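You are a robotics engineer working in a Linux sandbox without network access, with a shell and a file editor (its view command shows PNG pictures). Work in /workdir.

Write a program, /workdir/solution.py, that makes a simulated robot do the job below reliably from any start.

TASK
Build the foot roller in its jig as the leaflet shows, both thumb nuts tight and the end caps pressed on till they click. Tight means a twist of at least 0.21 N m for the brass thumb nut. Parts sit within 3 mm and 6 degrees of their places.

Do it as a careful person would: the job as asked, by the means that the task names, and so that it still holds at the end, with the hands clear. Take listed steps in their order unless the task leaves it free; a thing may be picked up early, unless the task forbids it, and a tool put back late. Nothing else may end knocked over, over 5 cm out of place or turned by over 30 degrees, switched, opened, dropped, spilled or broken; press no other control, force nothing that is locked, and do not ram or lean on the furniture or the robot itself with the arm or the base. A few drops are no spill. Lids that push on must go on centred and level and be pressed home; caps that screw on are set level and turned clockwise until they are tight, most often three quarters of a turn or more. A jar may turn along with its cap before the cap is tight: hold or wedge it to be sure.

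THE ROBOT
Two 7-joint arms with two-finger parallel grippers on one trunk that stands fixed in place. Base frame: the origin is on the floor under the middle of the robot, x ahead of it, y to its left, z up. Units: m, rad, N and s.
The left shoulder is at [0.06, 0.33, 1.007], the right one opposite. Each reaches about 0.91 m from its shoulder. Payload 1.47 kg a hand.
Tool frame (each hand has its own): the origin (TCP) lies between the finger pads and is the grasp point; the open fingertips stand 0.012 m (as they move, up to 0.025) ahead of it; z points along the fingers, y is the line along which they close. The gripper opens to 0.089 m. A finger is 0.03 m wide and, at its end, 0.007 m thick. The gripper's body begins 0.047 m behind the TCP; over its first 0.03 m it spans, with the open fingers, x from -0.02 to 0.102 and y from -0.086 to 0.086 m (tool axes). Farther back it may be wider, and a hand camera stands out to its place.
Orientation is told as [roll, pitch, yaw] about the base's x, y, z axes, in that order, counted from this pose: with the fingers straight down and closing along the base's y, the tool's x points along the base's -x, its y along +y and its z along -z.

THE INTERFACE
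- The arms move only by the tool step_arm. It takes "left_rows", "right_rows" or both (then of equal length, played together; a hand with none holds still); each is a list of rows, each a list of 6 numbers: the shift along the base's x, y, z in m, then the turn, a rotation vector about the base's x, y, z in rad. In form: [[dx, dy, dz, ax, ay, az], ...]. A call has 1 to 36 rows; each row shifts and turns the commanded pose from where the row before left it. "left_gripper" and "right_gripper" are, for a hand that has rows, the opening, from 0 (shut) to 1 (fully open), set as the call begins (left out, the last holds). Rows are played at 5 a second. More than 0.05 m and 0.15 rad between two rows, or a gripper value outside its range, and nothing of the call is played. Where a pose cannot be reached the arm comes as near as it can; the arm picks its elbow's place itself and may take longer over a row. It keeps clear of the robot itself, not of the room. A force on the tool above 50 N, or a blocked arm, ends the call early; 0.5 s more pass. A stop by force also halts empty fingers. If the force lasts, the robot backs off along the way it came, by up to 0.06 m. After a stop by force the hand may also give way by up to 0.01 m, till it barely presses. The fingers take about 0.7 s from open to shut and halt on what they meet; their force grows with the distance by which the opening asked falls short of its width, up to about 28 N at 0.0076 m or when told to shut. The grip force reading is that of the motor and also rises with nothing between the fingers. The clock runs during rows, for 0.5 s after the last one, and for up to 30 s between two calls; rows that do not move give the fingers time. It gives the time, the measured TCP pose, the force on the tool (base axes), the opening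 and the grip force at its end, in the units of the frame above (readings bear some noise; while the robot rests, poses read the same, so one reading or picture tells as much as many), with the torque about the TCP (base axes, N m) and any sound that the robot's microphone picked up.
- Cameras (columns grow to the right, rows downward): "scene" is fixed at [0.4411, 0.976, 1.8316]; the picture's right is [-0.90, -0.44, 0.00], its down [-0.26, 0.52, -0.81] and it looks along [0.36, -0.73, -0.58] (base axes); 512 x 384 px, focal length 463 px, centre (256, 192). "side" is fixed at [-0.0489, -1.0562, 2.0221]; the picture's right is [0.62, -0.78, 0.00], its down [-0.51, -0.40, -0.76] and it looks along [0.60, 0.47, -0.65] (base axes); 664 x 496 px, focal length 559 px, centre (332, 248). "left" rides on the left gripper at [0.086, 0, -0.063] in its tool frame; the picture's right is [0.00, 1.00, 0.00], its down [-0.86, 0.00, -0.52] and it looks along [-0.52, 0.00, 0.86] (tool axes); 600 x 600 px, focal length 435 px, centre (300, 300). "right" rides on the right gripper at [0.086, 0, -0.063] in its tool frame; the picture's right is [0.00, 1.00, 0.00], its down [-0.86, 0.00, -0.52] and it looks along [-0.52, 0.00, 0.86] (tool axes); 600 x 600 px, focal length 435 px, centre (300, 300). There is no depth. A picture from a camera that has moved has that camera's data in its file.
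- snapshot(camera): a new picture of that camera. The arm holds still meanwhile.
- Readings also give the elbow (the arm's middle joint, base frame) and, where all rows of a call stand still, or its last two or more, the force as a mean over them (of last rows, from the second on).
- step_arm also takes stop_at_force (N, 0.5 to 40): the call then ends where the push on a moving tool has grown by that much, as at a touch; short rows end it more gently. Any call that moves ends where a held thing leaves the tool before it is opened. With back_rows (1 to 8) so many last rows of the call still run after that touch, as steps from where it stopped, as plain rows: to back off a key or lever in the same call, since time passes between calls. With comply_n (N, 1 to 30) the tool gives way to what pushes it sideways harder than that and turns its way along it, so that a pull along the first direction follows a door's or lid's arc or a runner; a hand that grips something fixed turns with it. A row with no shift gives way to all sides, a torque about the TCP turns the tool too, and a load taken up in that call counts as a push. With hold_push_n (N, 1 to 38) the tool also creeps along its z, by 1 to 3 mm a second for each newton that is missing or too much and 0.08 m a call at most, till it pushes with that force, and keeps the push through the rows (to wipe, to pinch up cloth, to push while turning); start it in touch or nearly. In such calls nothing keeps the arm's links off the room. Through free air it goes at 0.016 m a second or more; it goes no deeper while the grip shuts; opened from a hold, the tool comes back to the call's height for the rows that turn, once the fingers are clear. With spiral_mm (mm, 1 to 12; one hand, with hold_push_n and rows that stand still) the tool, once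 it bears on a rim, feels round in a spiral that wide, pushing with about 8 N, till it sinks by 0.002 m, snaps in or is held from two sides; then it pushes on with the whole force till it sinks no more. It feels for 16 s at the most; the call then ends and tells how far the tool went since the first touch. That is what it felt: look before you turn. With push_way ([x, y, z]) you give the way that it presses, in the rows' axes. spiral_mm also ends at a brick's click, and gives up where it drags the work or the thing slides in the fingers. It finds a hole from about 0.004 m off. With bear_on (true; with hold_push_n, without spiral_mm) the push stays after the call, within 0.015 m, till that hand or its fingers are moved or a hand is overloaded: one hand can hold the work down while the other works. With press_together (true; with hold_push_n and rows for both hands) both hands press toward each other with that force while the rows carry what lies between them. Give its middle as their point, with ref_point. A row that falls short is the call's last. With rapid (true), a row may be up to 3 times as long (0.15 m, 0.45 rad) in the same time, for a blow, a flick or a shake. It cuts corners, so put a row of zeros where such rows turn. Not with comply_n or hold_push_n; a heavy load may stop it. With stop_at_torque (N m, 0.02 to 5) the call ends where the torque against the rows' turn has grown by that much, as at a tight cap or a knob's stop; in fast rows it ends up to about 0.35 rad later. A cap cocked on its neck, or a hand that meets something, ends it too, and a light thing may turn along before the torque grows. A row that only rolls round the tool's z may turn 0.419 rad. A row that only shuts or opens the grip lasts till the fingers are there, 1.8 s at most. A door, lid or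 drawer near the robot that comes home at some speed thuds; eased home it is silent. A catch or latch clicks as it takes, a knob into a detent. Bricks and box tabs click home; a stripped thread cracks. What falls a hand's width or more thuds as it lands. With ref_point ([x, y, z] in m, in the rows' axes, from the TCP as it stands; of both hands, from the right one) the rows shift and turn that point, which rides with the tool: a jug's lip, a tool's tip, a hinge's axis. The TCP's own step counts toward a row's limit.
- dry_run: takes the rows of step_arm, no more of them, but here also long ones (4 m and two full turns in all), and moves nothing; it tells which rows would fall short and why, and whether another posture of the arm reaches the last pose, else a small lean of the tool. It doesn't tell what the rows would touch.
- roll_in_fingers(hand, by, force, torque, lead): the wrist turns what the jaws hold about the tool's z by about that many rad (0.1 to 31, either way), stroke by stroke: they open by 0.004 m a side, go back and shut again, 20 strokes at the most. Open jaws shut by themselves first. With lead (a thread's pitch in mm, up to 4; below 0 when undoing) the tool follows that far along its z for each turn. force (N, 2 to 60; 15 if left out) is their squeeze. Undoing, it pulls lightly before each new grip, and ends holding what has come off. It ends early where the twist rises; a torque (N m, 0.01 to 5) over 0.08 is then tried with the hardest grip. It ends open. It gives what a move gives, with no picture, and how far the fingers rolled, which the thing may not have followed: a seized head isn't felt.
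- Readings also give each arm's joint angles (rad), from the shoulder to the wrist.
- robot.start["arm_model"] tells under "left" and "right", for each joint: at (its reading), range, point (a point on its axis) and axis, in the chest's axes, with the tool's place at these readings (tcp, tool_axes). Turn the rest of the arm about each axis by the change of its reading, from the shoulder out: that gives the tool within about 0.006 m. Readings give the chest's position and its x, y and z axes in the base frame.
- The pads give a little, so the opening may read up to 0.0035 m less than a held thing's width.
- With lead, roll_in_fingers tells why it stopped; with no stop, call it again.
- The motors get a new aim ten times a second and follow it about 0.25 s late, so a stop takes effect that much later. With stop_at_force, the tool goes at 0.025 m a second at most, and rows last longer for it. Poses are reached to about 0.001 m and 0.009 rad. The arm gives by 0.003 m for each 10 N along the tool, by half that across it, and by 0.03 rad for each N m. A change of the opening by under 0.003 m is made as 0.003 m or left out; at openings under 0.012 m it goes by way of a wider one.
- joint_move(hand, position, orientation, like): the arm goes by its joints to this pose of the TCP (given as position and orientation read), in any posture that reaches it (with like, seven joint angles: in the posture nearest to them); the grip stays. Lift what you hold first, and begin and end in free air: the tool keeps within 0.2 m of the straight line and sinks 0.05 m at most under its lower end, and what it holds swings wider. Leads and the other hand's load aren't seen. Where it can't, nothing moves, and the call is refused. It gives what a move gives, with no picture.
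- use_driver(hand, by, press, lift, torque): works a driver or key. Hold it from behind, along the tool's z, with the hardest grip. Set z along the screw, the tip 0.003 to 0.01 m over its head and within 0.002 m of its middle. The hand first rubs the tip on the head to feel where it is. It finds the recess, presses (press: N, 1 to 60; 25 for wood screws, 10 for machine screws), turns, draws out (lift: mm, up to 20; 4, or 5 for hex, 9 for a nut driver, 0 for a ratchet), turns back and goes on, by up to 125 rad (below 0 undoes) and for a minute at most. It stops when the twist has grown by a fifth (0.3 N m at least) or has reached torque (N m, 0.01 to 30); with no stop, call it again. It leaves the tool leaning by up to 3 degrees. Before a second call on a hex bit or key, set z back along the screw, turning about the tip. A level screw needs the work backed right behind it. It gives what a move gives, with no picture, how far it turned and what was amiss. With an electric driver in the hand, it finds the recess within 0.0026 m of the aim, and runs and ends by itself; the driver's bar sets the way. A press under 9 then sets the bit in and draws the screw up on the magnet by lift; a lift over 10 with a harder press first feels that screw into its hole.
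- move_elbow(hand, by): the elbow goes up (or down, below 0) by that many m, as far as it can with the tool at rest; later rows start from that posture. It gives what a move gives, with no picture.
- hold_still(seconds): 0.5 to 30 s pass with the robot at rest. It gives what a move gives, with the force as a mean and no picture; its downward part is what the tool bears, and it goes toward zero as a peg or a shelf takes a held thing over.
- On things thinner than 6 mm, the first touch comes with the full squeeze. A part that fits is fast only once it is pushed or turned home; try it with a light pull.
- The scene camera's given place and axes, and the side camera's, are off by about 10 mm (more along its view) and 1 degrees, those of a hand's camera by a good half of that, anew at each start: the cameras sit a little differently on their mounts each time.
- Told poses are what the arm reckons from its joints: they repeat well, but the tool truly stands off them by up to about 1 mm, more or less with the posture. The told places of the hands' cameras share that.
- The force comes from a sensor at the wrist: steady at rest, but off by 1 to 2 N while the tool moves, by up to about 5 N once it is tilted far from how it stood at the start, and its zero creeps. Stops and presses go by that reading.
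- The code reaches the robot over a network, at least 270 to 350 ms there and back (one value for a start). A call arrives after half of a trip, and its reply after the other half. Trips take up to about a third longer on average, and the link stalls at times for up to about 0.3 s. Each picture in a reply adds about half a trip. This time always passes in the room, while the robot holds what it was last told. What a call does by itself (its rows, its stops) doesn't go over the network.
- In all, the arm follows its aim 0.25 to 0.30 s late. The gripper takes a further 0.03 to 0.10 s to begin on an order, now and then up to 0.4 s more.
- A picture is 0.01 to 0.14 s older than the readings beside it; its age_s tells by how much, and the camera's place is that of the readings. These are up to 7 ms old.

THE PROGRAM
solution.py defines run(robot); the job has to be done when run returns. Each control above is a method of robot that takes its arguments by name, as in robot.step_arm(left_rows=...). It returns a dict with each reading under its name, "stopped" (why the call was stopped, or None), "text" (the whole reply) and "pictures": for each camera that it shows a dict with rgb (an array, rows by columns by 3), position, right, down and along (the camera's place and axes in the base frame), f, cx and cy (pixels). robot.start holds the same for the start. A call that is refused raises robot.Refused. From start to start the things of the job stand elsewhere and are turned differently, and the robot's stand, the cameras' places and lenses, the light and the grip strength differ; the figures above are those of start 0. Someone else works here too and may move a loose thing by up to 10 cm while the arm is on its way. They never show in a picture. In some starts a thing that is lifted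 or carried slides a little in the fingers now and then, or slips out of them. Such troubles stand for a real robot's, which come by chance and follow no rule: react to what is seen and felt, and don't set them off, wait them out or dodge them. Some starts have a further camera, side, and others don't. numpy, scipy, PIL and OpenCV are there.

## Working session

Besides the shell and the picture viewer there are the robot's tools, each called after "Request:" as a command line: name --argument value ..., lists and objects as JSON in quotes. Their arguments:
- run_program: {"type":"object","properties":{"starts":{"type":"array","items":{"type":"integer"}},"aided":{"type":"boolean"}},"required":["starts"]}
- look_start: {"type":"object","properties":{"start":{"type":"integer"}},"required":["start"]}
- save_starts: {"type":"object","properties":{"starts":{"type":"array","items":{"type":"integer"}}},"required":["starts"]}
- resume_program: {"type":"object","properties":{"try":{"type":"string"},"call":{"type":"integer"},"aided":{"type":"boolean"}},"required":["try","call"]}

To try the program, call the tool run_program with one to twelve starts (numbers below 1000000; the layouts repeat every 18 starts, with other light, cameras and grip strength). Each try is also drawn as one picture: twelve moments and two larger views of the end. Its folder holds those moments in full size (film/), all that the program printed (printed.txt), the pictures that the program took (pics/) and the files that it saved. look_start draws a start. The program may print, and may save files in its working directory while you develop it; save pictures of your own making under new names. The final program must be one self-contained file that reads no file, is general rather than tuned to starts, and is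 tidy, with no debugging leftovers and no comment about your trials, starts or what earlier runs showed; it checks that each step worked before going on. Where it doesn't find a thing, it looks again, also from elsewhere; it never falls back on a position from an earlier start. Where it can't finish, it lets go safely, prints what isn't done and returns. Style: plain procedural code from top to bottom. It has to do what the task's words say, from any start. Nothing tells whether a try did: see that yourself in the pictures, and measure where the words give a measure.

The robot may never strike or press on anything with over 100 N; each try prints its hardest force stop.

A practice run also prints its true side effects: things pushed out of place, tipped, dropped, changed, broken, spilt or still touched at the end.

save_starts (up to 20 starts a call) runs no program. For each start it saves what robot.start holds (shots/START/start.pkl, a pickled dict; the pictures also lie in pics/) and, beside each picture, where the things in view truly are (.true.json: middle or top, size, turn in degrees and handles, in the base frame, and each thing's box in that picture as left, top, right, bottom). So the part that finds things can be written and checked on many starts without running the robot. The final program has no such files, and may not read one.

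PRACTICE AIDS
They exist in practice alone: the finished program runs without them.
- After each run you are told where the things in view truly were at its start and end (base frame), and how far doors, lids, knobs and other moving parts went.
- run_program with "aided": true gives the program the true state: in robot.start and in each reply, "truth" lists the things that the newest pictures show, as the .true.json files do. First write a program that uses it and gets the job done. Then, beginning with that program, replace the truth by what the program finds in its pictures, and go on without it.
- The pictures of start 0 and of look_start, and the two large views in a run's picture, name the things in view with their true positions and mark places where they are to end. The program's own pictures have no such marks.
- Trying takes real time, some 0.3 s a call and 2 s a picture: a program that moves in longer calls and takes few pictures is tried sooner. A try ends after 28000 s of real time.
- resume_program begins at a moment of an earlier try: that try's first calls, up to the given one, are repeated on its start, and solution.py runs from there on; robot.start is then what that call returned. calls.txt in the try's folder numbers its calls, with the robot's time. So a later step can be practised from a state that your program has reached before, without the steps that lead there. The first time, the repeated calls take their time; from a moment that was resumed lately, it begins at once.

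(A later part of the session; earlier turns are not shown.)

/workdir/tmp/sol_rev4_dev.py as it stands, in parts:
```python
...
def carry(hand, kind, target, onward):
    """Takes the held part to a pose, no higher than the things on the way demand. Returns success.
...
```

```bash
cd /workdir; cat > tmp/win.sh <<'E'
#!/bin/bash
# win.sh run t0 t1 [width]
awk -v a=$2 -v b=$3 '$1>=a && $1<=b' /workdir/runs/$1/log.txt | grep -v "^ *[0-9.]* *measure \(nut\|cap\|bar\) v.*score 0.[0-9]* P(0[-0-9. ]* 0.7[456][0-9]*|" | grep -v "< fly .*= True\|> examine\|< examine = P\|> put_on\|> inspect\|> pick_up\|< build_in\|> bring\|< bring\|< put_on\|< inspect = True\|< carry.*True" | { [ -n "$ALL" ] && cat || grep -v "^.\{7\} *\. #.*e(.*Tz [-0-9.]* w [0-9.]* [0-9.]* *\(\[.*\] *\)\?$"; } | sed 's/|x [-0-9. ]*)/)/g; s/cpu [0-9.]*//; s/  */ /g; s/ in row [0-9]* (\w* hand)//; s/ (([-0-9,.() ]*))$//' | cut -c1-${4:-170}
E
chmod +x tmp/win.sh; tmp/win.sh 019_start80 485 730 150 | grep -v "STOP: force" | head -70
```

```text
 485.3 < is_in_place = True
 485.3 > build_in studded 1 0.863
 485.3 < plan_move studded P(0.8048 0.2036 0.7680|z 0.00 0.00 1.00) = (left,P(-0.0092 0.0000 0.0171|z 0.64 -0.00 -0.76),None) 
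 492.0 < fit_loose_part studded P(0.8045 0.2004 0.7680|z 0.00 0.00 1.00) = (P(0.8058 0.2039 0.7600|z 0.98 -0.20 0.00),0.8409) 
 492.0 < plan_move studded P(0.8058 0.2039 0.7600|z 0.98 -0.20 0.00) = (left,P(0.0079 -0.0000 0.0199|z -0.87 0.00 -0.50),P(0.5639 -0.1001 0.7593|z 0.0
 499.5 measure studded v63 d [ 0.16 1. -0.01] rot [0. 0. 0.006] score 0.73 P(0.8060 0.2049 0.7600|z 0.98 -0.20 0.00)
 506.9 TRUE studded roller [0.806, 0.206, 0.759] tilt 90 in tool [ 0.0078 -0.0011 0.0201]
 506.9 measure studded v64 d [ 0.1 -0.18 -0.01] rot [ 0. 0. -0.003] score 0.66 P(0.8059 0.2047 0.7600|z -0.98 0.20 0.00)
 506.9 < pick_up = True
 506.9 > lay_down left studded P(0.5639 -0.1001 0.7593|z 0.00 1.00 0.00)
 517.9 < lay_down = None
 517.9 < plan_move studded P(0.5634 -0.1000 0.7605|z -0.00 1.00 -0.00) = (right,P(-0.0077 0.0000 0.0188|z 0.81 -0.00 -0.58),None) 
 529.9 < fit_loose_part studded P(0.5655 -0.1000 0.7680|z 0.00 0.00 1.00) = (P(0.5659 -0.0993 0.7600|z -0.00 1.00 0.00),0.8137) 
 529.9 < plan_move studded P(0.5659 -0.0993 0.7600|z -0.00 1.00 0.00) = (right,P(-0.0077 0.0000 0.0188|z 0.81 -0.00 -0.58),None) 
 538.4 measure studded v67 d [-0.54 0.28 -0.01] rot [-0. 0. -0.015] score 0.87 P(0.5653 -0.0990 0.7600|z 0.01 1.00 -0.00)
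 545.6 TRUE studded roller [0.564, -0.098, 0.759] tilt 90 in tool [-0.0062 -0.0011 0.019 ]
 545.6 measure studded v68 d [-0.41 0.95 0. ] rot [ 0. -0. -0.199] score 0.37 P(0.5647 -0.0981 0.7600|z 0.21 0.98 -0.00)
 545.6 < pick_up = True
 553.6 TRUE studded roller [0.708, -0.156, 0.959] tilt 168 in tool [-0.0074 -0.0011 0.0187]
 553.6 < measure_rods {v69} (0,1,2,3) = False P(0.7289 -0.1001 -0.0005|z 0.00 0.00 1.00) 1.5698 
 553.6 measure studded v69 d [-0. -0. -0.] rot [-0. 0. -0.] score 0.53 P(0.7085 -0.1562 0.9598|z 0.00 -0.00 1.00)
 553.6 measure studded v69 d [-9.23 0. 7.35] rot [-0. -0.306 -0. ] score 0.55 P(0.7109 -0.1562 0.9483|z 0.09 0.28 0.96)
 553.6 > feel_down right studded P(0.7234 -0.0869 0.9105|z 0.32 0.76 -0.57)
 582.7 < feel_down = False
 586.9 TRUE studded roller [0.708, -0.154, 0.957] tilt 168 in tool [-0.0077 -0.0004 0.0189]
 586.9 < measure_rods {v70} (0,1,2,3) = False P(0.7289 -0.1001 -0.0005|z 0.00 0.00 1.00) 1.5698 
 586.9 measure studded v70 d [-0. 0. -0.] rot [-0. 0. 0.] score 0.52 P(0.7078 -0.1540 0.9580|z 0.00 -0.00 1.00)
 586.9 measure studded v70 d [-10.06 -0. 7.41] rot [-0. -0.364 -0. ] score 0.56 P(0.7102 -0.1545 0.9458|z 0.10 0.33 0.94)
 586.9 > feel_down right studded P(0.7234 -0.0869 0.9105|z 0.32 0.76 -0.57)
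 635.5 < feel_down = False
 635.5 > lay_down right studded P(0.5659 -0.0993 0.7600|z -0.00 1.00 0.00)
 647.2 < lay_down = None
 647.2 < plan_move studded P(0.5660 -0.0991 0.7613|z -0.00 1.00 0.00) = (right,P(-0.0077 0.0000 0.0188|z 0.81 -0.00 -0.58),None) 
 657.3 < fit_loose_part studded P(0.5654 -0.0983 0.7680|z 0.00 0.00 1.00) = (P(0.5668 -0.0987 0.7600|z -0.20 0.98 -0.00),0.7416) 
 657.3 < plan_move studded P(0.5668 -0.0987 0.7600|z -0.20 0.98 -0.00) = (right,P(-0.0077 0.0000 0.0188|z 0.81 -0.00 -0.58),None) 
 666.0 measure studded v73 d [-0.38 0.83 -0.01] rot [-0. -0. -0.013] score 0.88 P(0.5664 -0.0979 0.7600|z -0.19 0.98 -0.00)
 673.4 TRUE studded roller [0.566, -0.097, 0.759] tilt 90 in tool [-0.0066 -0.0002 0.0192]
 673.4 measure studded v74 d [ 2.93 -3.46 -0.01] rot [-0. -0. 0.293] score 0.41 P(0.5693 -0.1010 0.7600|z -0.47 0.88 -0.00)
 673.4 < pick_up = True
 681.0 TRUE studded roller [0.708, -0.155, 0.961] tilt 163 in tool [-0.0075 -0.0003 0.0195]
 681.0 < measure_rods {v75} (0,1,2,3) = True P(0.7310 -0.1010 0.0002|z 0.00 0.00 1.00) 1.5709 
 681.0 measure studded v75 d [ 0. -0. 0.] rot [ 0. 0. -0.] score 0.45 P(0.7091 -0.1561 0.9568|z -0.00 0.00 1.00)
 681.0 measure studded v75 d [ 0.33 -0. 1.53] rot [-0. -0.05 -0. ] score 0.47 P(0.7093 -0.1546 0.9562|z 0.01 0.05 1.00)
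 681.0 > feel_down right studded P(0.7320 -0.0895 0.9160|z 0.05 0.83 -0.56)
 710.5 < feel_down = False
 714.6 TRUE studded roller [0.708, -0.155, 0.959] tilt 163 in tool [-0.0084 -0.0007 0.0195]
 714.6 < measure_rods {v76} (0,1,2,3) = True P(0.7303 -0.1011 0.0003|z 0.00 0.00 1.00) 1.5747 
 714.6 measure studded v76 d [ 0. -0. 0.] rot [ 0. -0. 0.] score 0.43 P(0.7098 -0.1557 0.9553|z -0.00 0.00 1.00)
 714.6 measure studded v76 d [-0.39 -0.01 2.25] rot [-0. -0.081 -0. ] score 0.48 P(0.7097 -0.1541 0.9538|z 0.02 0.08 1.00)
 714.6 > feel_down right studded P(0.7312 -0.0895 0.9162|z 0.05 0.83 -0.56)
```

```bash
cd /workdir && wc -l src/*.py && cat src/a_base.py
```

```text
  135 src/a_base.py
   79 src/b_cam.py
   27 src/c_col.py
  164 src/d_see.py
  126 src/e_fit.py
  172 src/f_plan.py
  171 src/g_arm.py
  459 src/h_job.py
   85 src/z_dev.py
 1418 total
"""Builds the foot roller: three layers of rollers, the side bar, two thumb nuts, two end caps.

Each part is found and measured with the hand cameras, picked up, measured again in the hand,
put in its place under force control and checked there. Units: m, rad, N; base frame unless noted.
"""
import cv2
import numpy as np
from scipy.ndimage import gaussian_filter1d, map_coordinates, maximum_filter1d
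from scipy.optimize import least_squares
from scipy.spatial import cKDTree
from scipy.spatial.transform import Rotation

# ---------------------------------------------------------------- the robot and the kit

UP = np.array([0.0, 0.0, 1.0])
SIDE = {"left": 1, "right": -1}
TOOL_DOWN = np.diag([-1.0, 1.0, -1.0])
UPSIDE_DOWN = np.diag([1.0, -1.0, -1.0, 1.0])
FULL_OPENING = 0.089
CAMERA_AT = np.array([0.086, 0.0, -0.063])
CAMERA_PITCH = 0.5435
CAMERA_AXES = np.array([[0, -np.cos(CAMERA_PITCH), -np.sin(CAMERA_PITCH)],
                        [1, 0, 0],
                        [0, -np.sin(CAMERA_PITCH), np.cos(CAMERA_PITCH)]])

TABLE_Z, TRAY_Z, PLATE_Z, BASE_Z, SHOULDER_Z, BAR_TOP_Z = 0.740, 0.749, 0.750, 0.768, 0.885, 0.901
VIEW_Z, CLOSE_VIEW_Z, CLEAR_Z = 0.995, 0.85, 0.965
ROD_OFFSETS = (0.069, 0.023, -0.023, -0.069)
TIP_Z = (0.9135, 0.911, 0.911, 0.9135)
TIP_RADII = (0.0021, 0.00195, 0.00195, 0.0021)
ROLLERS = ("ribbed", "studded", "jade")
LAYERS = (("ribbed", "studded", "studded", "ribbed"),
          ("studded", "jade", "jade", "studded"),
          ("ribbed", "studded", "studded", "ribbed"))
KIT = {"ribbed": 4, "studded": 6, "jade": 2, "bar": 1, "nut": 2, "cap": 2}
NAMES = {"ribbed": "ribbed roller", "studded": "studded roller", "jade": "jade roller",
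         "bar": "side bar", "nut": "thumb nut", "cap": "end cap"}

# Half the width and half the height of each part, and the materials that it may look like.
SIZE = {"bar": (0.025, 0.008), "ribbed": (0.02, 0.019), "studded": (0.02, 0.019), "jade": (0.02, 0.019),
        "nut": (0.014, 0.0095), "cap": (0.009, 0.008)}
MADE_OF = {"bar": ["ribbed"], "ribbed": ["ribbed"], "studded": ["studded"], "jade": ["jade"],
           "nut": ["brass", "ribbed"], "cap": ["black", "studded"]}
HALF_WIDTH_SEEN = {"bar": (0.02, 0.033), "ribbed": (0.0165, 0.026), "studded": (0.015, 0.026), "jade": (0.015, 0.026),
                   "nut": (0.008, 0.0165), "cap": (0.006, 0.0125)}
# Outlines: (radius, height) of the round parts; (end, corner radius) and (inset, height) of the bar.
PROFILE = {"ribbed": [(0.018, -0.019), (0.0197, -0.0165), (0.0197, 0.0165), (0.018, 0.019)],
           "studded": [(0.0175, -0.019), (0.0193, -0.015), (0.0193, 0.015), (0.0175, 0.019)],
           "jade": [(0.0194 - 17 * z ** 2, z) for z in np.linspace(-0.019, 0.019, 9)],
           "nut": [(0.0085, -0.0095), (0.0137, -0.003), (0.0137, 0.008), (0.0125, 0.0095)],
           "cap": [(0.0087, -0.008), (0.0087, 0.004), (0.0063, 0.008)]}
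HOLE = {"ribbed": (0.0055, 0.0165), "studded": (0.0055, 0.0165), "jade": (0.0055, 0.0165), "bar": (0.0035, 0.008)}
BAR_CORNERS = ((1, 0.012), (-1, 0.02))
BAR_EDGE = ((0.003, -0.008), (0, -0.006), (0, 0.006), (0.003, 0.008))
# The tilts from upright at which a small part can come to rest on its side.
LYING_TILTS = {"nut": (0.8, np.pi / 2), "cap": (np.pi / 2, 2.22)}
LONGEST_STRETCH = 0.638
PICK_SPARE, PLACE_SPARE = 0.016, 0.008
RESTING_OFFSETS = ((-0.125, 0), (-0.165, 0), (-0.125, 0.06), (-0.125, -0.06), (-0.165, 0.06), (-0.165, -0.06))
# Height of a part's middle when it is let go on its rod.
RELEASE_Z = {"ribbed": 0.895, "studded": 0.895, "jade": 0.895, "bar": 0.893, "nut": 0.916, "cap": 0.910}
SEARCH_OFFSETS = [(0, 0, 0)] + [(radius * np.cos(angle), radius * np.sin(angle), 0)
                                for radius, first in ((0.0012, 0), (0.0022, 0.5)) for angle in np.arange(first, 6, np.pi / 3)]
SURVEY_Y = {"right": (-0.55, -0.35, -0.15), "left": (0.35, 0.15, -0.02)}
SURVEY_SHIFTS = ((0, 0, 0), (-0.1, 0.04, 0.03), (0.06, -0.05, 0.0))
# How far back from a part the hand stands to look at it, and how far it turns aside.
VIEWPOINTS = ((0.09, 0), (0.12, 0.3), (0.06, -0.3))
NUT_OPENING, STROKE, WANTED_TORQUE, LEAST_TORQUE = 0.036, 0.785, 0.28, 0.24
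MAP_CORNER, MAP_SHAPE = np.array([0.25, -0.9]), (850, 1700)

state = {}


# ---------------------------------------------------------------- geometry

def turn(vector):
    return Rotation.from_rotvec(vector).as_matrix()


def pose(position, axes=np.eye(3)):
    result = np.eye(4)
    result[:3, :3], result[:3, 3] = axes, position
    return result


def shifted(frame, by):
    return pose(frame[:3, 3] + by, frame[:3, :3])


def at_height(frame, z):
    return shifted(frame, UP * (z - frame[2, 3]))


def apply(frame, points):
    return points @ frame[:3, :3].T + frame[:3, 3]


def rotation_between(start, end):
    return Rotation.from_matrix(end[:3, :3] @ start[:3, :3].T).as_rotvec()


def swung(frame, about, angle):
    """A pose turned about the upright through a point."""
    return pose(about) @ pose(np.zeros(3), turn(UP * angle)) @ pose(-about) @ frame


def unit(vectors):
    return vectors / np.linalg.norm(vectors, axis=-1, keepdims=True)


def lean(heading, tilt):
    """Tool axes with the fingers tilted from straight down toward a heading, camera on that side."""
    return Rotation.from_euler("ZYZ", [heading, -tilt, np.pi]).as_matrix() @ TOOL_DOWN


def ring(radius, z, count=36):
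    angles = np.linspace(0, 2 * np.pi, count, endpoint=False)
    return np.c_[radius * np.cos(angles), radius * np.sin(angles), np.full(count, z)]


def robust_step(gaps, values, tolerance):
    """Improves values (each expected within about 1 of zero) so that the gaps close; outliers count little."""
    now = gaps(values) / tolerance
    slopes = np.stack([(gaps(values + 0.01 * axis) / tolerance - now) / 0.01 for axis in np.eye(len(values))], 1)
    step = np.zeros(len(values))
    for _ in range(6):
        weighted = slopes.T / (1 + (now + slopes @ step) ** 2)
        step = -np.linalg.solve(weighted @ slopes + 0.1 * np.eye(len(values)), weighted @ now + 0.1 * values)
    return values + step


def fingertip_z(opening):
    """How far the fingertips stand ahead of the TCP; the fingers swing on 55 mm links."""
    return np.sqrt(0.055 ** 2 - (opening / 2 - 0.009) ** 2) - 0.0299
```

```bash
cd /workdir && cat src/h_job.py
```

```text
# ---------------------------------------------------------------- looking round

def survey_pictures(hand, shift):
    set_opening(hand, FULL_OPENING)
    pictures = []
    for y in SURVEY_Y[hand]:
        travel(hand, pose(np.add([0.57, y, 1.08], shift), lean(0, CAMERA_PITCH)))
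        pictures.append(take_picture(hand))
    return pictures


def first_survey():
    """Calibrates both hand cameras, finds the jig and its rods, and maps what lies on the table."""
    views = []
    for shift in SURVEY_SHIFTS:
        qualities = []
        for hand in SURVEY_Y:
            pictures = survey_pictures(hand, shift)
            mount, table, quality = calibrate(pictures)
            if quality > state[hand]["quality"]:
                state[hand].update(mount=mount, lookup=material_lookup(table), quality=quality)
            views += [(hand, picture) for picture in pictures]
            qualities.append(state[hand]["quality"])
        jigs = [jig for hand, picture in views if (jig := find_jig(make_view(hand, picture, FULL_OPENING))) is not None]
        if jigs and min(qualities) > 0.5 and find_rods(jigs[-1]):
            break
    else:
        raise RuntimeError("the jig was not found")
    fill(state["tray"], jig_solids()[0], 1)
    views = [make_view(hand, picture, FULL_OPENING) for hand, picture in views]
    for view in views:
        extend_maps(view)
    for view in views:
        update_loose_parts(view)


def find_rods(rough_jig):
    """Measures the bare frame from close by. Returns whether its rods were seen."""
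    hand = "right"
    for back in (0.09, 0.12):
        state["jig"] = rough_jig
        travel(hand, pose(rough_jig[:3, 3] + [-back, 0, VIEW_Z], lean(0, CAMERA_PITCH)))
        if measure_rods(look(hand), range(4), 0.015):
            return True
    return False


def search(kind, wanted):
    """Looks over the table from more places till that many loose parts of a kind are known."""
    for shift in SURVEY_SHIFTS:
        for hand in SURVEY_Y:
            if len(loose_parts(kind)) < wanted:
                for picture in survey_pictures(hand, shift):
                    update_loose_parts(make_view(hand, picture, FULL_OPENING))
    return len(loose_parts(kind)) >= wanted


def loose_parts(kind, near=np.eye(4)):
    """The poses of the loose parts of a kind, the nearest to a place first."""
    return sorted((frame for other, frame in state["loose"] if other == kind),
                  key=lambda frame: np.linalg.norm(frame[:2, 3] - near[:2, 3]))


def forget(frame):
    state["loose"] = [entry for entry in state["loose"] if entry[1] is not frame]


def level_spread(kind, frame):
    """How a part that rests on something may differ from a guess."""
    return np.array([0.003, 0.003, 1e-5, 1e-5, 1e-5, 0.03 if kind == "bar" else 1e-5 + 0.1 * np.hypot(*frame[:2, 2])])


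def fit_roller(kind, rough, views):
    """The pose of a roller that may stand, lean or lie, and how well it fits two views."""
    radius, half_height = SIZE[kind]
    place = np.r_[rough[:2, 3], TRAY_Z + half_height - 0.003]
    postures = [np.eye(3)] + [turn(UP * k * np.pi / 6) @ turn([0, np.pi / 2, 0]) for k in range(6)]
    fits = [measure(kind, pose(place, axes), views, np.repeat([0.004, 0.15], 3)) for axes in postures]
    frame, score = max(fits, key=lambda fit: fit[1] + 0.06 * abs(fit[0][2, 2]))
    axis = frame[:3, 2]
    if axis[2] > np.cos(0.14):
        flat_axis, height = UP, half_height
    elif abs(axis[2]) < 0.14:
        flat_axis, height = unit(axis * [1, 1, 0]), radius
    else:
        return frame, score
    z = min(TABLE_Z + height, TRAY_Z + height, key=lambda level: abs(level - frame[2, 3]))
    flat = pose(np.r_[frame[:2, 3], z if abs(z - frame[2, 3]) < 0.0045 else frame[2, 3]],
                Rotation.align_vectors([flat_axis], [axis])[0].as_matrix() @ frame[:3, :3])
    return measure(kind, flat, views, level_spread(kind, flat), reach=0.004)[0], score


def fit_resting(kind, rough, views, axes):
    """The pose of a part that rests with about these axes, as the mean over two views, and how well it fits."""
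    guess = resting(kind, rough[:3, 3], axes)
    (one, other), scores = zip(*(measure(kind, guess, [view], level_spread(kind, guess)) for view in views))
    bore = 0 if kind == "bar" else bore_evidence(kind, one, views[0]) + bore_evidence(kind, other, views[1])
    middle = pose((one[:3, 3] + other[:3, 3]) / 2, turn(rotation_between(one, other) / 2) @ one[:3, :3])
    return middle, (sum(scores) + bore) / 2


def fit_loose_part(kind, rough, views):
    """The pose of a loose part, and how well it fits two views."""
    if kind in ROLLERS:
        return fit_roller(kind, rough, views)
    if kind == "bar":
        postures = [turn(UP * angle) @ rough[:3, :3] for angle in (0, np.pi)]
    else:
        postures = [np.eye(3), UPSIDE_DOWN[:3, :3]]
        postures += [turn(UP * k * np.pi / 6) @ turn([0, tilt, 0]) for tilt in LYING_TILTS[kind] for k in range(12)]
    return max((fit_resting(kind, rough, views, axes) for axes in postures), key=lambda fit: fit[1] + 0.04 * fit[0][2, 2] ** 3)


def examine(kind, rough, goal, back, swerve):
    """Looks at a loose part from two sides, at a small one from closer by. Returns its pose, or None."""
    plan = plan_move(kind, rough, goal)
    hand = plan[0] if plan else "left" if rough[1, 3] > 0 else "right"
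    heading = bearing(hand, rough[:3, 3]) + swerve
    z, aside = (CLOSE_VIEW_Z, 0.06) if kind in LYING_TILTS else (VIEW_Z, 0.1)
    views = []
    for side in (1, -1):
        place = np.r_[rough[:2, 3], z] + turn(UP * heading) @ [-back, side * aside, 0]
        viewpoint = pose(np.maximum(place, [0.4, -1, 0]), lean(heading, CAMERA_PITCH))
        room = headroom(hand_points("cap", 0.07), viewpoint[None], height_maps()[1])[0]
        travel(hand, shifted(viewpoint, UP * max(0.02 - room, 0)))
        views.append(look(hand))
        update_loose_parts(views[-1])
    nearby = [frame for frame in loose_parts(kind, rough) if np.linalg.norm(frame[:2, 3] - rough[:2, 3]) < 0.04]
    spotted = (nearby + [rough])[0]
    forget(spotted)
    frame, score = fit_loose_part(kind, spotted, views)
    if score < (0.4 if nearby else 0.7):
        return None
    state["loose"].append((kind, frame))
    return frame


def is_in_place(hand, kind, rod, z):
    """Looks from the front whether the near half of a part's top shows at its seat."""
    radius, half_height = SIZE[kind]
    middle = seat(kind, rod, z)[:3, 3]
    top = middle + np.vstack([ring(share * radius, rise * half_height)[11:26] for share, rise in ((0.6, 1), (0.75, 1), (0.9, 0.7))])
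    for back in (0.17, 0.21):
        travel(hand, pose(np.r_[middle[:2], VIEW_Z] - [back, 0, 0], lean(0, 0.8)))
        view = look(hand)
        if sample(made_of(view["material"], *MADE_OF[kind]).astype(float), project(view["camera"], view["focal"], top)).mean() > 0.6:
            return True
    return False


# ---------------------------------------------------------------- picking and placing

def pick_up(hand, kind, frame, held):
    """Grips a loose part and measures its pose in the tool frame. Returns False with an empty hand."""
    opening = 2 * SIZE[kind][0] + PICK_SPARE
    target = best_pose(hand, kind, frame, held, height_maps(frame), PICK_SPARE)
    set_opening(hand, opening)
    if not travel(hand, shifted(target, 0.05 * UP)):
        return False
    seen, score = measure(kind, frame, [look(hand)], level_spread(kind, frame))
    if score < 0.4 or np.linalg.norm(seen[:3, 3] - frame[:3, 3]) > 0.006:
        return False
    target = seen @ np.linalg.inv(frame) @ target
    if glide(hand, shifted(target, 0.048 * UP)):
        lower(hand, target[2, 3], 0.004, 5)
    if is_at(hand, target, 0.003):
        set_opening(hand, 0)
        if holds(hand, kind):
            view = look(hand)
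            gripped, score = measure(kind, at_height(tool(hand) @ held, seen[2, 3]), [view], level_spread(kind, seen), reach=0.006)
            if score > 0.3:
                forget(frame)
                state["held"] = np.linalg.inv(tool(hand)) @ gripped
                return True
        set_opening(hand, opening)
    state[hand]["failed"].append(target)
    return False


def let_go(hand):
    """Lowers what the hand holds till it touches, and opens the fingers."""
    lower(hand, TABLE_Z, 0.002, 3)
    set_opening(hand, read(hand, "width") + PLACE_SPARE)


def lay_down(hand, kind, place):
    """Sets the held part down gently, at that place or another free one."""
    heights = height_maps()
    places = [place] + resting_places(kind, heights)
    for frame in places + [shifted(frame, 0.012 * UP) for frame in places]:
        target = best_pose(hand, kind, frame, state["held"], heights, PLACE_SPARE)
        if target is not None and carry(hand, kind, shifted(target, 0.02 * UP), [target]):
            let_go(hand)
            state["loose"].append((kind, tool(hand) @ state["held"]))
        if not holds(hand, kind):
            return
    raise RuntimeError(f"there is no place to lay the {NAMES[kind]} down")


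def inspect(hand, kind, target):
    """Measures the rods and the held part from beside the place where it goes. Returns success."""
    ahead = unit(np.cross(UP, target[:3, 1]))
    if kind == "bar":
        beside = raised(target, max(TIP_Z) + 0.05)
        camera = beside @ pose(CAMERA_AT, CAMERA_AXES)
        centre = camera[:3, 3] + camera[:3, 2] * (max(TIP_Z) - camera[2, 3]) / camera[2, 2]
        beside = shifted(beside, ahead * ((state["jig"][:3, 3] - centre) @ ahead - 0.02) - [0.065, 0, 0])
    else:
        beside = shifted(raised(target, max(TIP_Z) + 0.03), -0.08 * ahead)
    if not carry(hand, kind, beside, [at_height(target, beside[2, 3]), target]):
        return False
    view = look(hand)
    if view["camera"][2, 2] < -0.6:
        measure_rods(view, bare_rods(), 0.004)
    expected, axes = tool(hand) @ state["held"], tool(hand)[:3, :3]
    _, score_if_still = measure(kind, expected, [view], np.full(6, 1e-6), axes, 0.0025)
    slid, score = measure(kind, expected, [view], np.array([0.003, 1e-5, 0.003, 1e-5, 0.05, 1e-5]), axes)
    if score > max(score_if_still + 0.15, 0.45) and np.linalg.norm(slid[:3, 3] - expected[:3, 3]) < SIZE[kind][0]:
        state["held"] = np.linalg.inv(tool(hand)) @ slid
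        return True
    return score_if_still > 0.35


def bare_rods():
    covered = [rod for kind, rod, _ in state["built"] if kind in ("nut", "cap")]
    return [rod for rod in range(4) if rod not in covered]


def feel_down(hand, kind, target, offsets):
    """Lowers the held part along its rod, trying again a little aside where it catches.

    Returns whether the part went down there, in the fingers or out of them.
    """
    over_tip = shifted(target, UP * (max(TIP_Z) + 0.01 - (RELEASE_Z[kind] - SIZE[kind][1])))
    deepest = target[2, 3] - (0.003 if kind in ROLLERS else 0.008)
    if not (glide(hand, at_height(target, aim(hand)[2, 3]), over_tip) or travel(hand, over_tip)):
        return False
    for offset in offsets:
        if any(offset):
            free = aim(hand)[2, 3] + 0.003
            glide(hand, at_height(aim(hand), free), at_height(shifted(target, offset), free))
        if holds(hand, kind):
            lower(hand, deepest, 0.002 if kind in ROLLERS else 0.0015, 7 if kind == "bar" else 4)
        z = tool(hand)[2, 3]
        if not holds(hand, kind) or z < target[2, 3] + 0.0025 and is_at(hand, at_height(target, z)):
            return True
    glide(hand, at_height(aim(hand), over_tip[2, 3]))
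    return False


def put_on(hand, kind, rod, z):
    """Puts the held part on its rod and lets go. Returns whether it did."""
    heights = height_maps()
    target = best_pose(hand, kind, seat(kind, rod, RELEASE_Z[kind]), state["held"], heights, PLACE_SPARE)
    for offsets in (SEARCH_OFFSETS[:7], SEARCH_OFFSETS):
        if target is None or not inspect(hand, kind, target):
            return False
        target = best_pose(hand, kind, seat(kind, rod, RELEASE_Z[kind]), state["held"], heights, PLACE_SPARE, target)
        if target is not None and feel_down(hand, kind, target, offsets):
            break
    else:
        return False
    if kind in ROLLERS and holds(hand, kind):
        deeper = np.array(line(aim(hand), shifted(target, UP * (z - RELEASE_Z[kind])), 0.002))
        free = np.cumprod(np.isfinite(crowding(kind, deeper, heights, PLACE_SPARE))).sum()
        if free > 2:
            lower(hand, deeper[free - 2, 2, 3], 0.004, 4)
    set_opening(hand, 2 * SIZE[kind][0] + PLACE_SPARE)
    return True


def bring(kind, rod, z, attempt):
    """One go at getting a part of a kind onto a rod. Returns the hand that put it there, or None."""
    goal = seat(kind, rod, RELEASE_Z[kind])
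    choices = loose_parts(kind, goal)
    frame = examine(kind, choices[attempt // 3 % len(choices)], goal, *VIEWPOINTS[attempt % 3])
    plan = None if frame is None else plan_move(kind, frame, goal)
    if plan is None:
        return None
    hand, held, resting_place = plan
    if not pick_up(hand, kind, frame, held):
        return None
    if resting_place is None and put_on(hand, kind, rod, z):
        return hand
    if holds(hand, kind):
        lay_down(hand, kind, frame if resting_place is None else resting_place)
    return None


# ---------------------------------------------------------------- nuts and caps

def working_pose(hand, point, contact, swing):
    """The easiest leaning pose with a point of the hand (tool frame) at a place, free to swing about it."""
    options = [pose(point, lean(bearing(hand, point) + aside, tilt)) @ pose(-np.array(contact))
               for tilt in (0.55, 0.66, 0.8) for aside in (0, 0.2, -0.2)]
    costs = [max(strain(hand, swung(option, point, angle)) for angle in (-swing, swing)) + 20 * (1 + option[2, 2]) for option in options]
    if not np.isfinite(min(costs)):
        raise RuntimeError("a rod is out of reach")
    return options[np.argmin(costs)]


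def swing_to(hand, middle, axis, angle, **options):
    """Swings the hand about a nut to an angle from the middle of its stroke. Returns whether it was stopped."""
    start = rotation_between(middle, aim(hand))[2]
    angles = np.linspace(start, angle, int(abs(angle - start) / 0.145) + 2)[1:]
    return follow(hand, [swung(middle, axis, between) for between in angles], **options)


def torque_about(hand, axis):
    return (read(hand, "wrist_torque") + np.cross(tool(hand)[:3, 3] - axis, read(hand, "force")))[2]


def resting_torque(hand, axis):
    torques = []
    for _ in range(6):
        follow(hand, [aim(hand)])
        torques.append(torque_about(hand, axis))
    return np.mean(torques)


def final_twist(hand, axis):
    """Turns the nut on in small steps. Returns the greatest torque that it bore.

    The sensor's zero drifts as the hand turns, so it is read with open fingers before and after.
    """
    zero = resting_torque(hand, axis)
    set_opening(hand, 0)
    torques = [zero] * 3
    while len(torques) < 45 and np.mean(torques[-3:]) < zero + WANTED_TORQUE:
        follow(hand, [swung(aim(hand), axis, -0.025)])
        torques.append(torque_about(hand, axis))
    set_opening(hand, NUT_OPENING)
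    zeros = np.linspace(zero, resting_torque(hand, axis), len(torques))
    return np.convolve(torques - zeros, np.full(3, 1 / 3), "valid").max()


def tighten(hand, rod):
    """Turns a nut clockwise, stroke by stroke, till it is tight. Returns False if it is not on its rod."""
    axis = seat("nut", rod, BAR_TOP_Z + 0.002)[:3, 3]
    middle = working_pose(hand, axis, [-0.0147, 0, fingertip_z(2 * SIZE["nut"][0])], STROKE)
    end = swung(middle, axis, -STROKE)
    if travel(hand, shifted(end, 0.03 * UP)):
        lower(hand, end[2, 3], 0.003, 5)
    if not is_at(hand, end, 0.003):
        return False
    turned, drifts, resists = 0, [], False
    for _ in range(40):
        zero_at_end = read(hand, "wrist_torque")[2]
        swing_to(hand, middle, axis, STROKE)
        if not resists:
            drifts.append(zero_at_end - read(hand, "wrist_torque")[2])
        elif final_twist(hand, axis) > LEAST_TORQUE:
            break
        else:
            turned += STROKE - rotation_between(middle, tool(hand))[2]
            swing_to(hand, middle, axis, STROKE)
        set_opening(hand, 0)
        if not holds(hand, "nut"):
            set_opening(hand, NUT_OPENING)
            return False
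        stopped = swing_to(hand, middle, axis, -STROKE, stop_at_torque=0.15 + float(np.clip(np.mean(drifts), 0, 0.15)))
        turned += STROKE - rotation_between(middle, tool(hand))[2]
        loaded = torque_about(hand, axis)
        set_opening(hand, NUT_OPENING)
        resists = stopped or loaded - torque_about(hand, axis) > 0.12
    else:
        raise RuntimeError("a thumb nut does not get tight")
    if turned < 25:
        raise RuntimeError("a thumb nut jams before it reaches the bar")
    return True


def press_cap(hand, rod):
    """Presses a cap straight down with the shut fingertips till it clicks. Returns False if it is not on its rod."""
    top = seat("cap", rod, RELEASE_Z["cap"] + SIZE["cap"][1])[:3, 3]
    target = working_pose(hand, top, [-0.0135, 0, fingertip_z(0)], 0)
    go_upright(hand, raised(aim(hand), CLEAR_Z))
    set_opening(hand, 0)
    for _ in range(3):
        if not travel(hand, shifted(target, 0.01 * UP)):
            raise RuntimeError("an end cap is out of reach")
        unloaded, force = read(hand, "force"), np.zeros(3)
        lower(hand, target[2, 3] - 0.01, 0.0015, 3)
        if abs(tool(hand)[2, 3] - target[2, 3]) > 0.0045:
            return False
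        for _ in range(35):
            if state["clicks"] or force[2] > 41:
                break
            follow(hand, [shifted(aim(hand), np.r_[0.0001 * force[:2], -0.0018])])
            force = read(hand, "force") - unloaded
        glide(hand, at_height(aim(hand), target[2, 3]), shifted(target, 0.01 * UP))
        if state["clicks"]:
            return True
    raise RuntimeError("an end cap does not click")


# ---------------------------------------------------------------- the job

def still_needed(kind):
    return KIT[kind] - sum(other == kind for other, _, _ in state["built"])


def build_in(kind, rod, z):
    """Gets a part onto its rod, fixes it there if it is a nut or a cap, and makes sure of it."""
    for hand in SIDE:
        state[hand]["failed"] = []
    for attempt in range(12):
        if not search(kind, still_needed(kind)) and not loose_parts(kind):
            raise RuntimeError(f"no loose {NAMES[kind]} is found")
        state["clicks"] = 0
        hand = bring(kind, rod, z, attempt)
        if hand is None:
            continue
        if kind == "nut":
            is_done = tighten(hand, rod)
        elif kind == "cap":
            is_done = press_cap(hand, rod)
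        else:
            is_done = is_in_place(hand, kind, rod, z)
        if is_done:
            state["built"].append((kind, rod, z))
            return
        if not search(kind, still_needed(kind)):
            raise RuntimeError(f"the {NAMES[kind]} does not sit in its place")
    raise RuntimeError(f"the {NAMES[kind]} cannot be put on")


def build():
    first_survey()
    for level, layer in enumerate(LAYERS):
        for rod, kind in enumerate(layer):
            build_in(kind, rod, BASE_Z + (2 * level + 1) * SIZE[kind][1])
        state["to do"].pop(0)
    for kind, rod in (("bar", 0), ("nut", 0), ("nut", 3), ("cap", 1), ("cap", 2)):
        build_in(kind, rod, RELEASE_Z[kind])
        state["to do"].pop(0)


def run(robot):
    state.clear()
    state.update({"robot": robot, "reading": dict(robot.start), "clicks": 0, "loose": [], "built": []})
    state.update({name: np.zeros(MAP_SHAPE, np.uint8) for name in ("table", "tray", "leaflet")})
    state.update({hand: {"offset": np.zeros(3), "failed": [], "quality": -1} for hand in SIDE})
    for hand in SIDE:
        state[hand]["aim"] = tool(hand)
    state["to do"] = ["first layer of rollers", "second layer of rollers", "third layer of rollers", "side bar",
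                      "left thumb nut", "right thumb nut", "left end cap", "right end cap"]
    try:
        build()
        print("The foot roller is built.")
    except (RuntimeError, robot.Refused) as trouble:
        print(f"Stopped because {trouble}. Not done: {', '.join(state['to do'])}.")
    for hand in SIDE:
        if any(holds(hand, kind) for kind in KIT) and read(hand, "gripper_force") > 10:
            let_go(hand)
    for hand in SIDE:
        park(hand)
```

```bash
cd /workdir && cat src/g_arm.py
```

```text
# ---------------------------------------------------------------- moving the arms

def read(hand, name):
    return np.array(state["reading"][f"{hand}_{name}"])


def tool(hand):
    """The hand's measured pose, in agreement with the told place of its camera."""
    axes = Rotation.from_euler("xyz", read(hand, "orientation")).as_matrix() @ TOOL_DOWN
    return pose(read(hand, "position") + state[hand]["offset"], axes)


def aim(hand):
    """The hand's commanded pose."""
    return state[hand]["aim"]


def note(hand, reply, target):
    """Keeps the readings of a move and where the hand is aimed now. Returns whether the move ended early."""
    state["reading"].update(reply)
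    state["clicks"] += "heard: snap" in reply["text"]
    state[hand]["aim"] = tool(hand) if reply["stopped"] or "out of reach" in reply["text"] else target
    return bool(reply["stopped"])


def take_picture(hand):
    picture = state["robot"].snapshot(camera=hand)["pictures"][hand]
    correction = picture["position"] - apply(tool(hand), CAMERA_AT)
    state[hand].update(offset=state[hand]["offset"] + correction, aim=shifted(aim(hand), correction))
    return picture


def look(hand):
    return make_view(hand, take_picture(hand), read(hand, "width"))


def rows_along(path):
    return [[*(end[:3, 3] - start[:3, 3]).tolist(), *rotation_between(start, end).tolist()] for start, end in zip(path, path[1:])]


def follow(hand, path, **options):
    """Moves through poses that lie close together. Returns whether it was stopped."""
    for first in range(0, len(path), 36):
        part = path[first:first + 36]
        if note(hand, state["robot"].step_arm(**{f"{hand}_rows": rows_along([aim(hand)] + part)}, **options), part[-1]):
            return True
    return False


def line(start, end, stride=0.025):
    """Poses that lead from one to another in even steps."""
    shift, rotation = end[:3, 3] - start[:3, 3], rotation_between(start, end)
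    count = int(max(np.linalg.norm(shift) / stride, np.linalg.norm(rotation) / 0.12)) + 1
    return [pose(start[:3, 3] + share * shift, turn(share * rotation) @ start[:3, :3]) for share in np.arange(1, count + 1) / count]


def lines(start, stations, stride=0.025):
    return [frame for one, other in zip([start] + stations, stations) for frame in line(one, other, stride)]


def glide(hand, *stations):
    """Moves in straight lines through some poses and comes to rest. Returns whether it got to the last."""
    follow(hand, lines(aim(hand), [*stations, stations[-1]]))
    return is_at(hand, stations[-1])


def lower(hand, z, stride, force):
    """Goes straight down to a height or till it meets something."""
    start = aim(hand)
    if follow(hand, line(start, at_height(start, z), stride), stop_at_force=force):
        state[hand]["aim"] = at_height(start, tool(hand)[2, 3])


def set_opening(hand, width):
    follow(hand, [aim(hand)], **{f"{hand}_gripper": width / FULL_OPENING})


def holds(hand, kind):
    return abs(read(hand, "width") - 2 * SIZE[kind][0]) < 0.004


def is_at(hand, target, within=0.005):
    return (np.linalg.norm(tool(hand)[:3, 3] - target[:3, 3]) < within
            and np.linalg.norm(rotation_between(tool(hand), target)) < 10 * within)


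def raised(frame, z):
    """A pose of the hand, lifted if need be so that its lowest point is at that height."""
    half = corners(*hand_boxes(0.04)).reshape(-1, 3)
    return shifted(frame, UP * max(z - apply(frame, np.vstack([half, half * [1, -1, 1]]))[:, 2].min(), 0))


def within_reach(hand, frame):
    """A pose, drawn toward the shoulder if it is too far out."""
    inward = unit((shoulder(hand) - frame[:3, 3]) * [1, 1, 0])
    for _ in range(100):
        if stretch(hand, frame) <= LONGEST_STRETCH:
            break
        frame = shifted(frame, 0.003 * inward)
    return frame


def go_upright(hand, target):
    """Moves up or down, as straight as the reach allows."""
    if not is_at(hand, target):
        follow(hand, [within_reach(hand, frame) for frame in line(aim(hand), target) + [target]])


def move_by_joints(hand, target):
    """Swings the arm to a pose, into its easiest posture there. Returns whether it got there."""
    side = SIDE[hand]
    posture = [float(-side * bearing(hand, target[:3, 3])), 0.3, 0, 1.3, 0, 0.8, float(side * wrist_spin(hand, target))]
    try:
        note(hand, state["robot"].joint_move(
            hand=hand, position=(target[:3, 3] - state[hand]["offset"]).tolist(),
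            orientation=Rotation.from_matrix(target[:3, :3] @ TOOL_DOWN).as_euler("xyz").tolist(), like=posture), target)
    except state["robot"].Refused:
        return False
    return is_at(hand, target)


def is_in_reach(hand, stations):
    """Whether the arm, from its present posture, can follow straight lines through these poses."""
    rows = rows_along([aim(hand)] + stations)
    return len(rows) <= 36 and "every row is in reach" in state["robot"].dry_run(**{f"{hand}_rows": rows})["text"]


def fly(hand, target):
    """Takes a hand over all that is on the table to a pose. Returns whether it got there."""
    go_upright(hand, raised(aim(hand), CLEAR_Z))
    above = within_reach(hand, raised(target, CLEAR_Z))
    high_up = pose([0.6, 0.33 * SIDE[hand], 1.15], lean(0, 0.9))
    if (move_by_joints(hand, above) or is_in_reach(hand, [above]) and glide(hand, above)
            or move_by_joints(hand, high_up) and move_by_joints(hand, above)):
        go_upright(hand, target)
    arrived = is_at(hand, within_reach(hand, target))
    if not arrived:
        state[hand]["failed"].append(target)
    return arrived


def park(hand):
    """Takes a hand out to its side, unless it is there and clear of the table."""
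    x, y, z = tool(hand)[:3, 3]
    if x > 0.46 or SIDE[hand] * y < 0.48 or z < 1.05:
        fly(hand, pose([0.42, 0.56 * SIDE[hand], 1.1], lean(0, CAMERA_PITCH)))


def travel(hand, target):
    """Like fly, with the other hand out of the way."""
    park("left" if hand == "right" else "right")
    return fly(hand, target)


def carry(hand, kind, target, onward):
    """Takes the held part to a pose, no higher than the things on the way demand. Returns success.

    Where the arm could not follow that way and go on through the onward poses, it goes by its joints.
    """
    start = aim(hand)
    route = np.array([start] + line(start, at_height(target, start[2, 3]), 0.02))
    points = np.vstack([hand_points(kind, 0), apply(state["held"], outer_points(kind))])
    levels = maximum_filter1d(start[2, 3] + 0.012 - headroom(points, route, height_maps()[1]), 3)
    levels[-1] = max(levels[-1], target[2, 3])
    levels = np.minimum(np.maximum.accumulate(levels), np.maximum.accumulate(levels[::-1])[::-1])
    stations = [within_reach(hand, frame) for frame in [*map(at_height, route, levels), target]]
    if route[:, 2, 2].max() < -0.6 and is_in_reach(hand, stations[:-2:2] + stations[-2:] + onward):
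        glide(hand, *stations)
    return holds(hand, kind) and (is_at(hand, stations[-1]) or travel(hand, target)) and holds(hand, kind)
```

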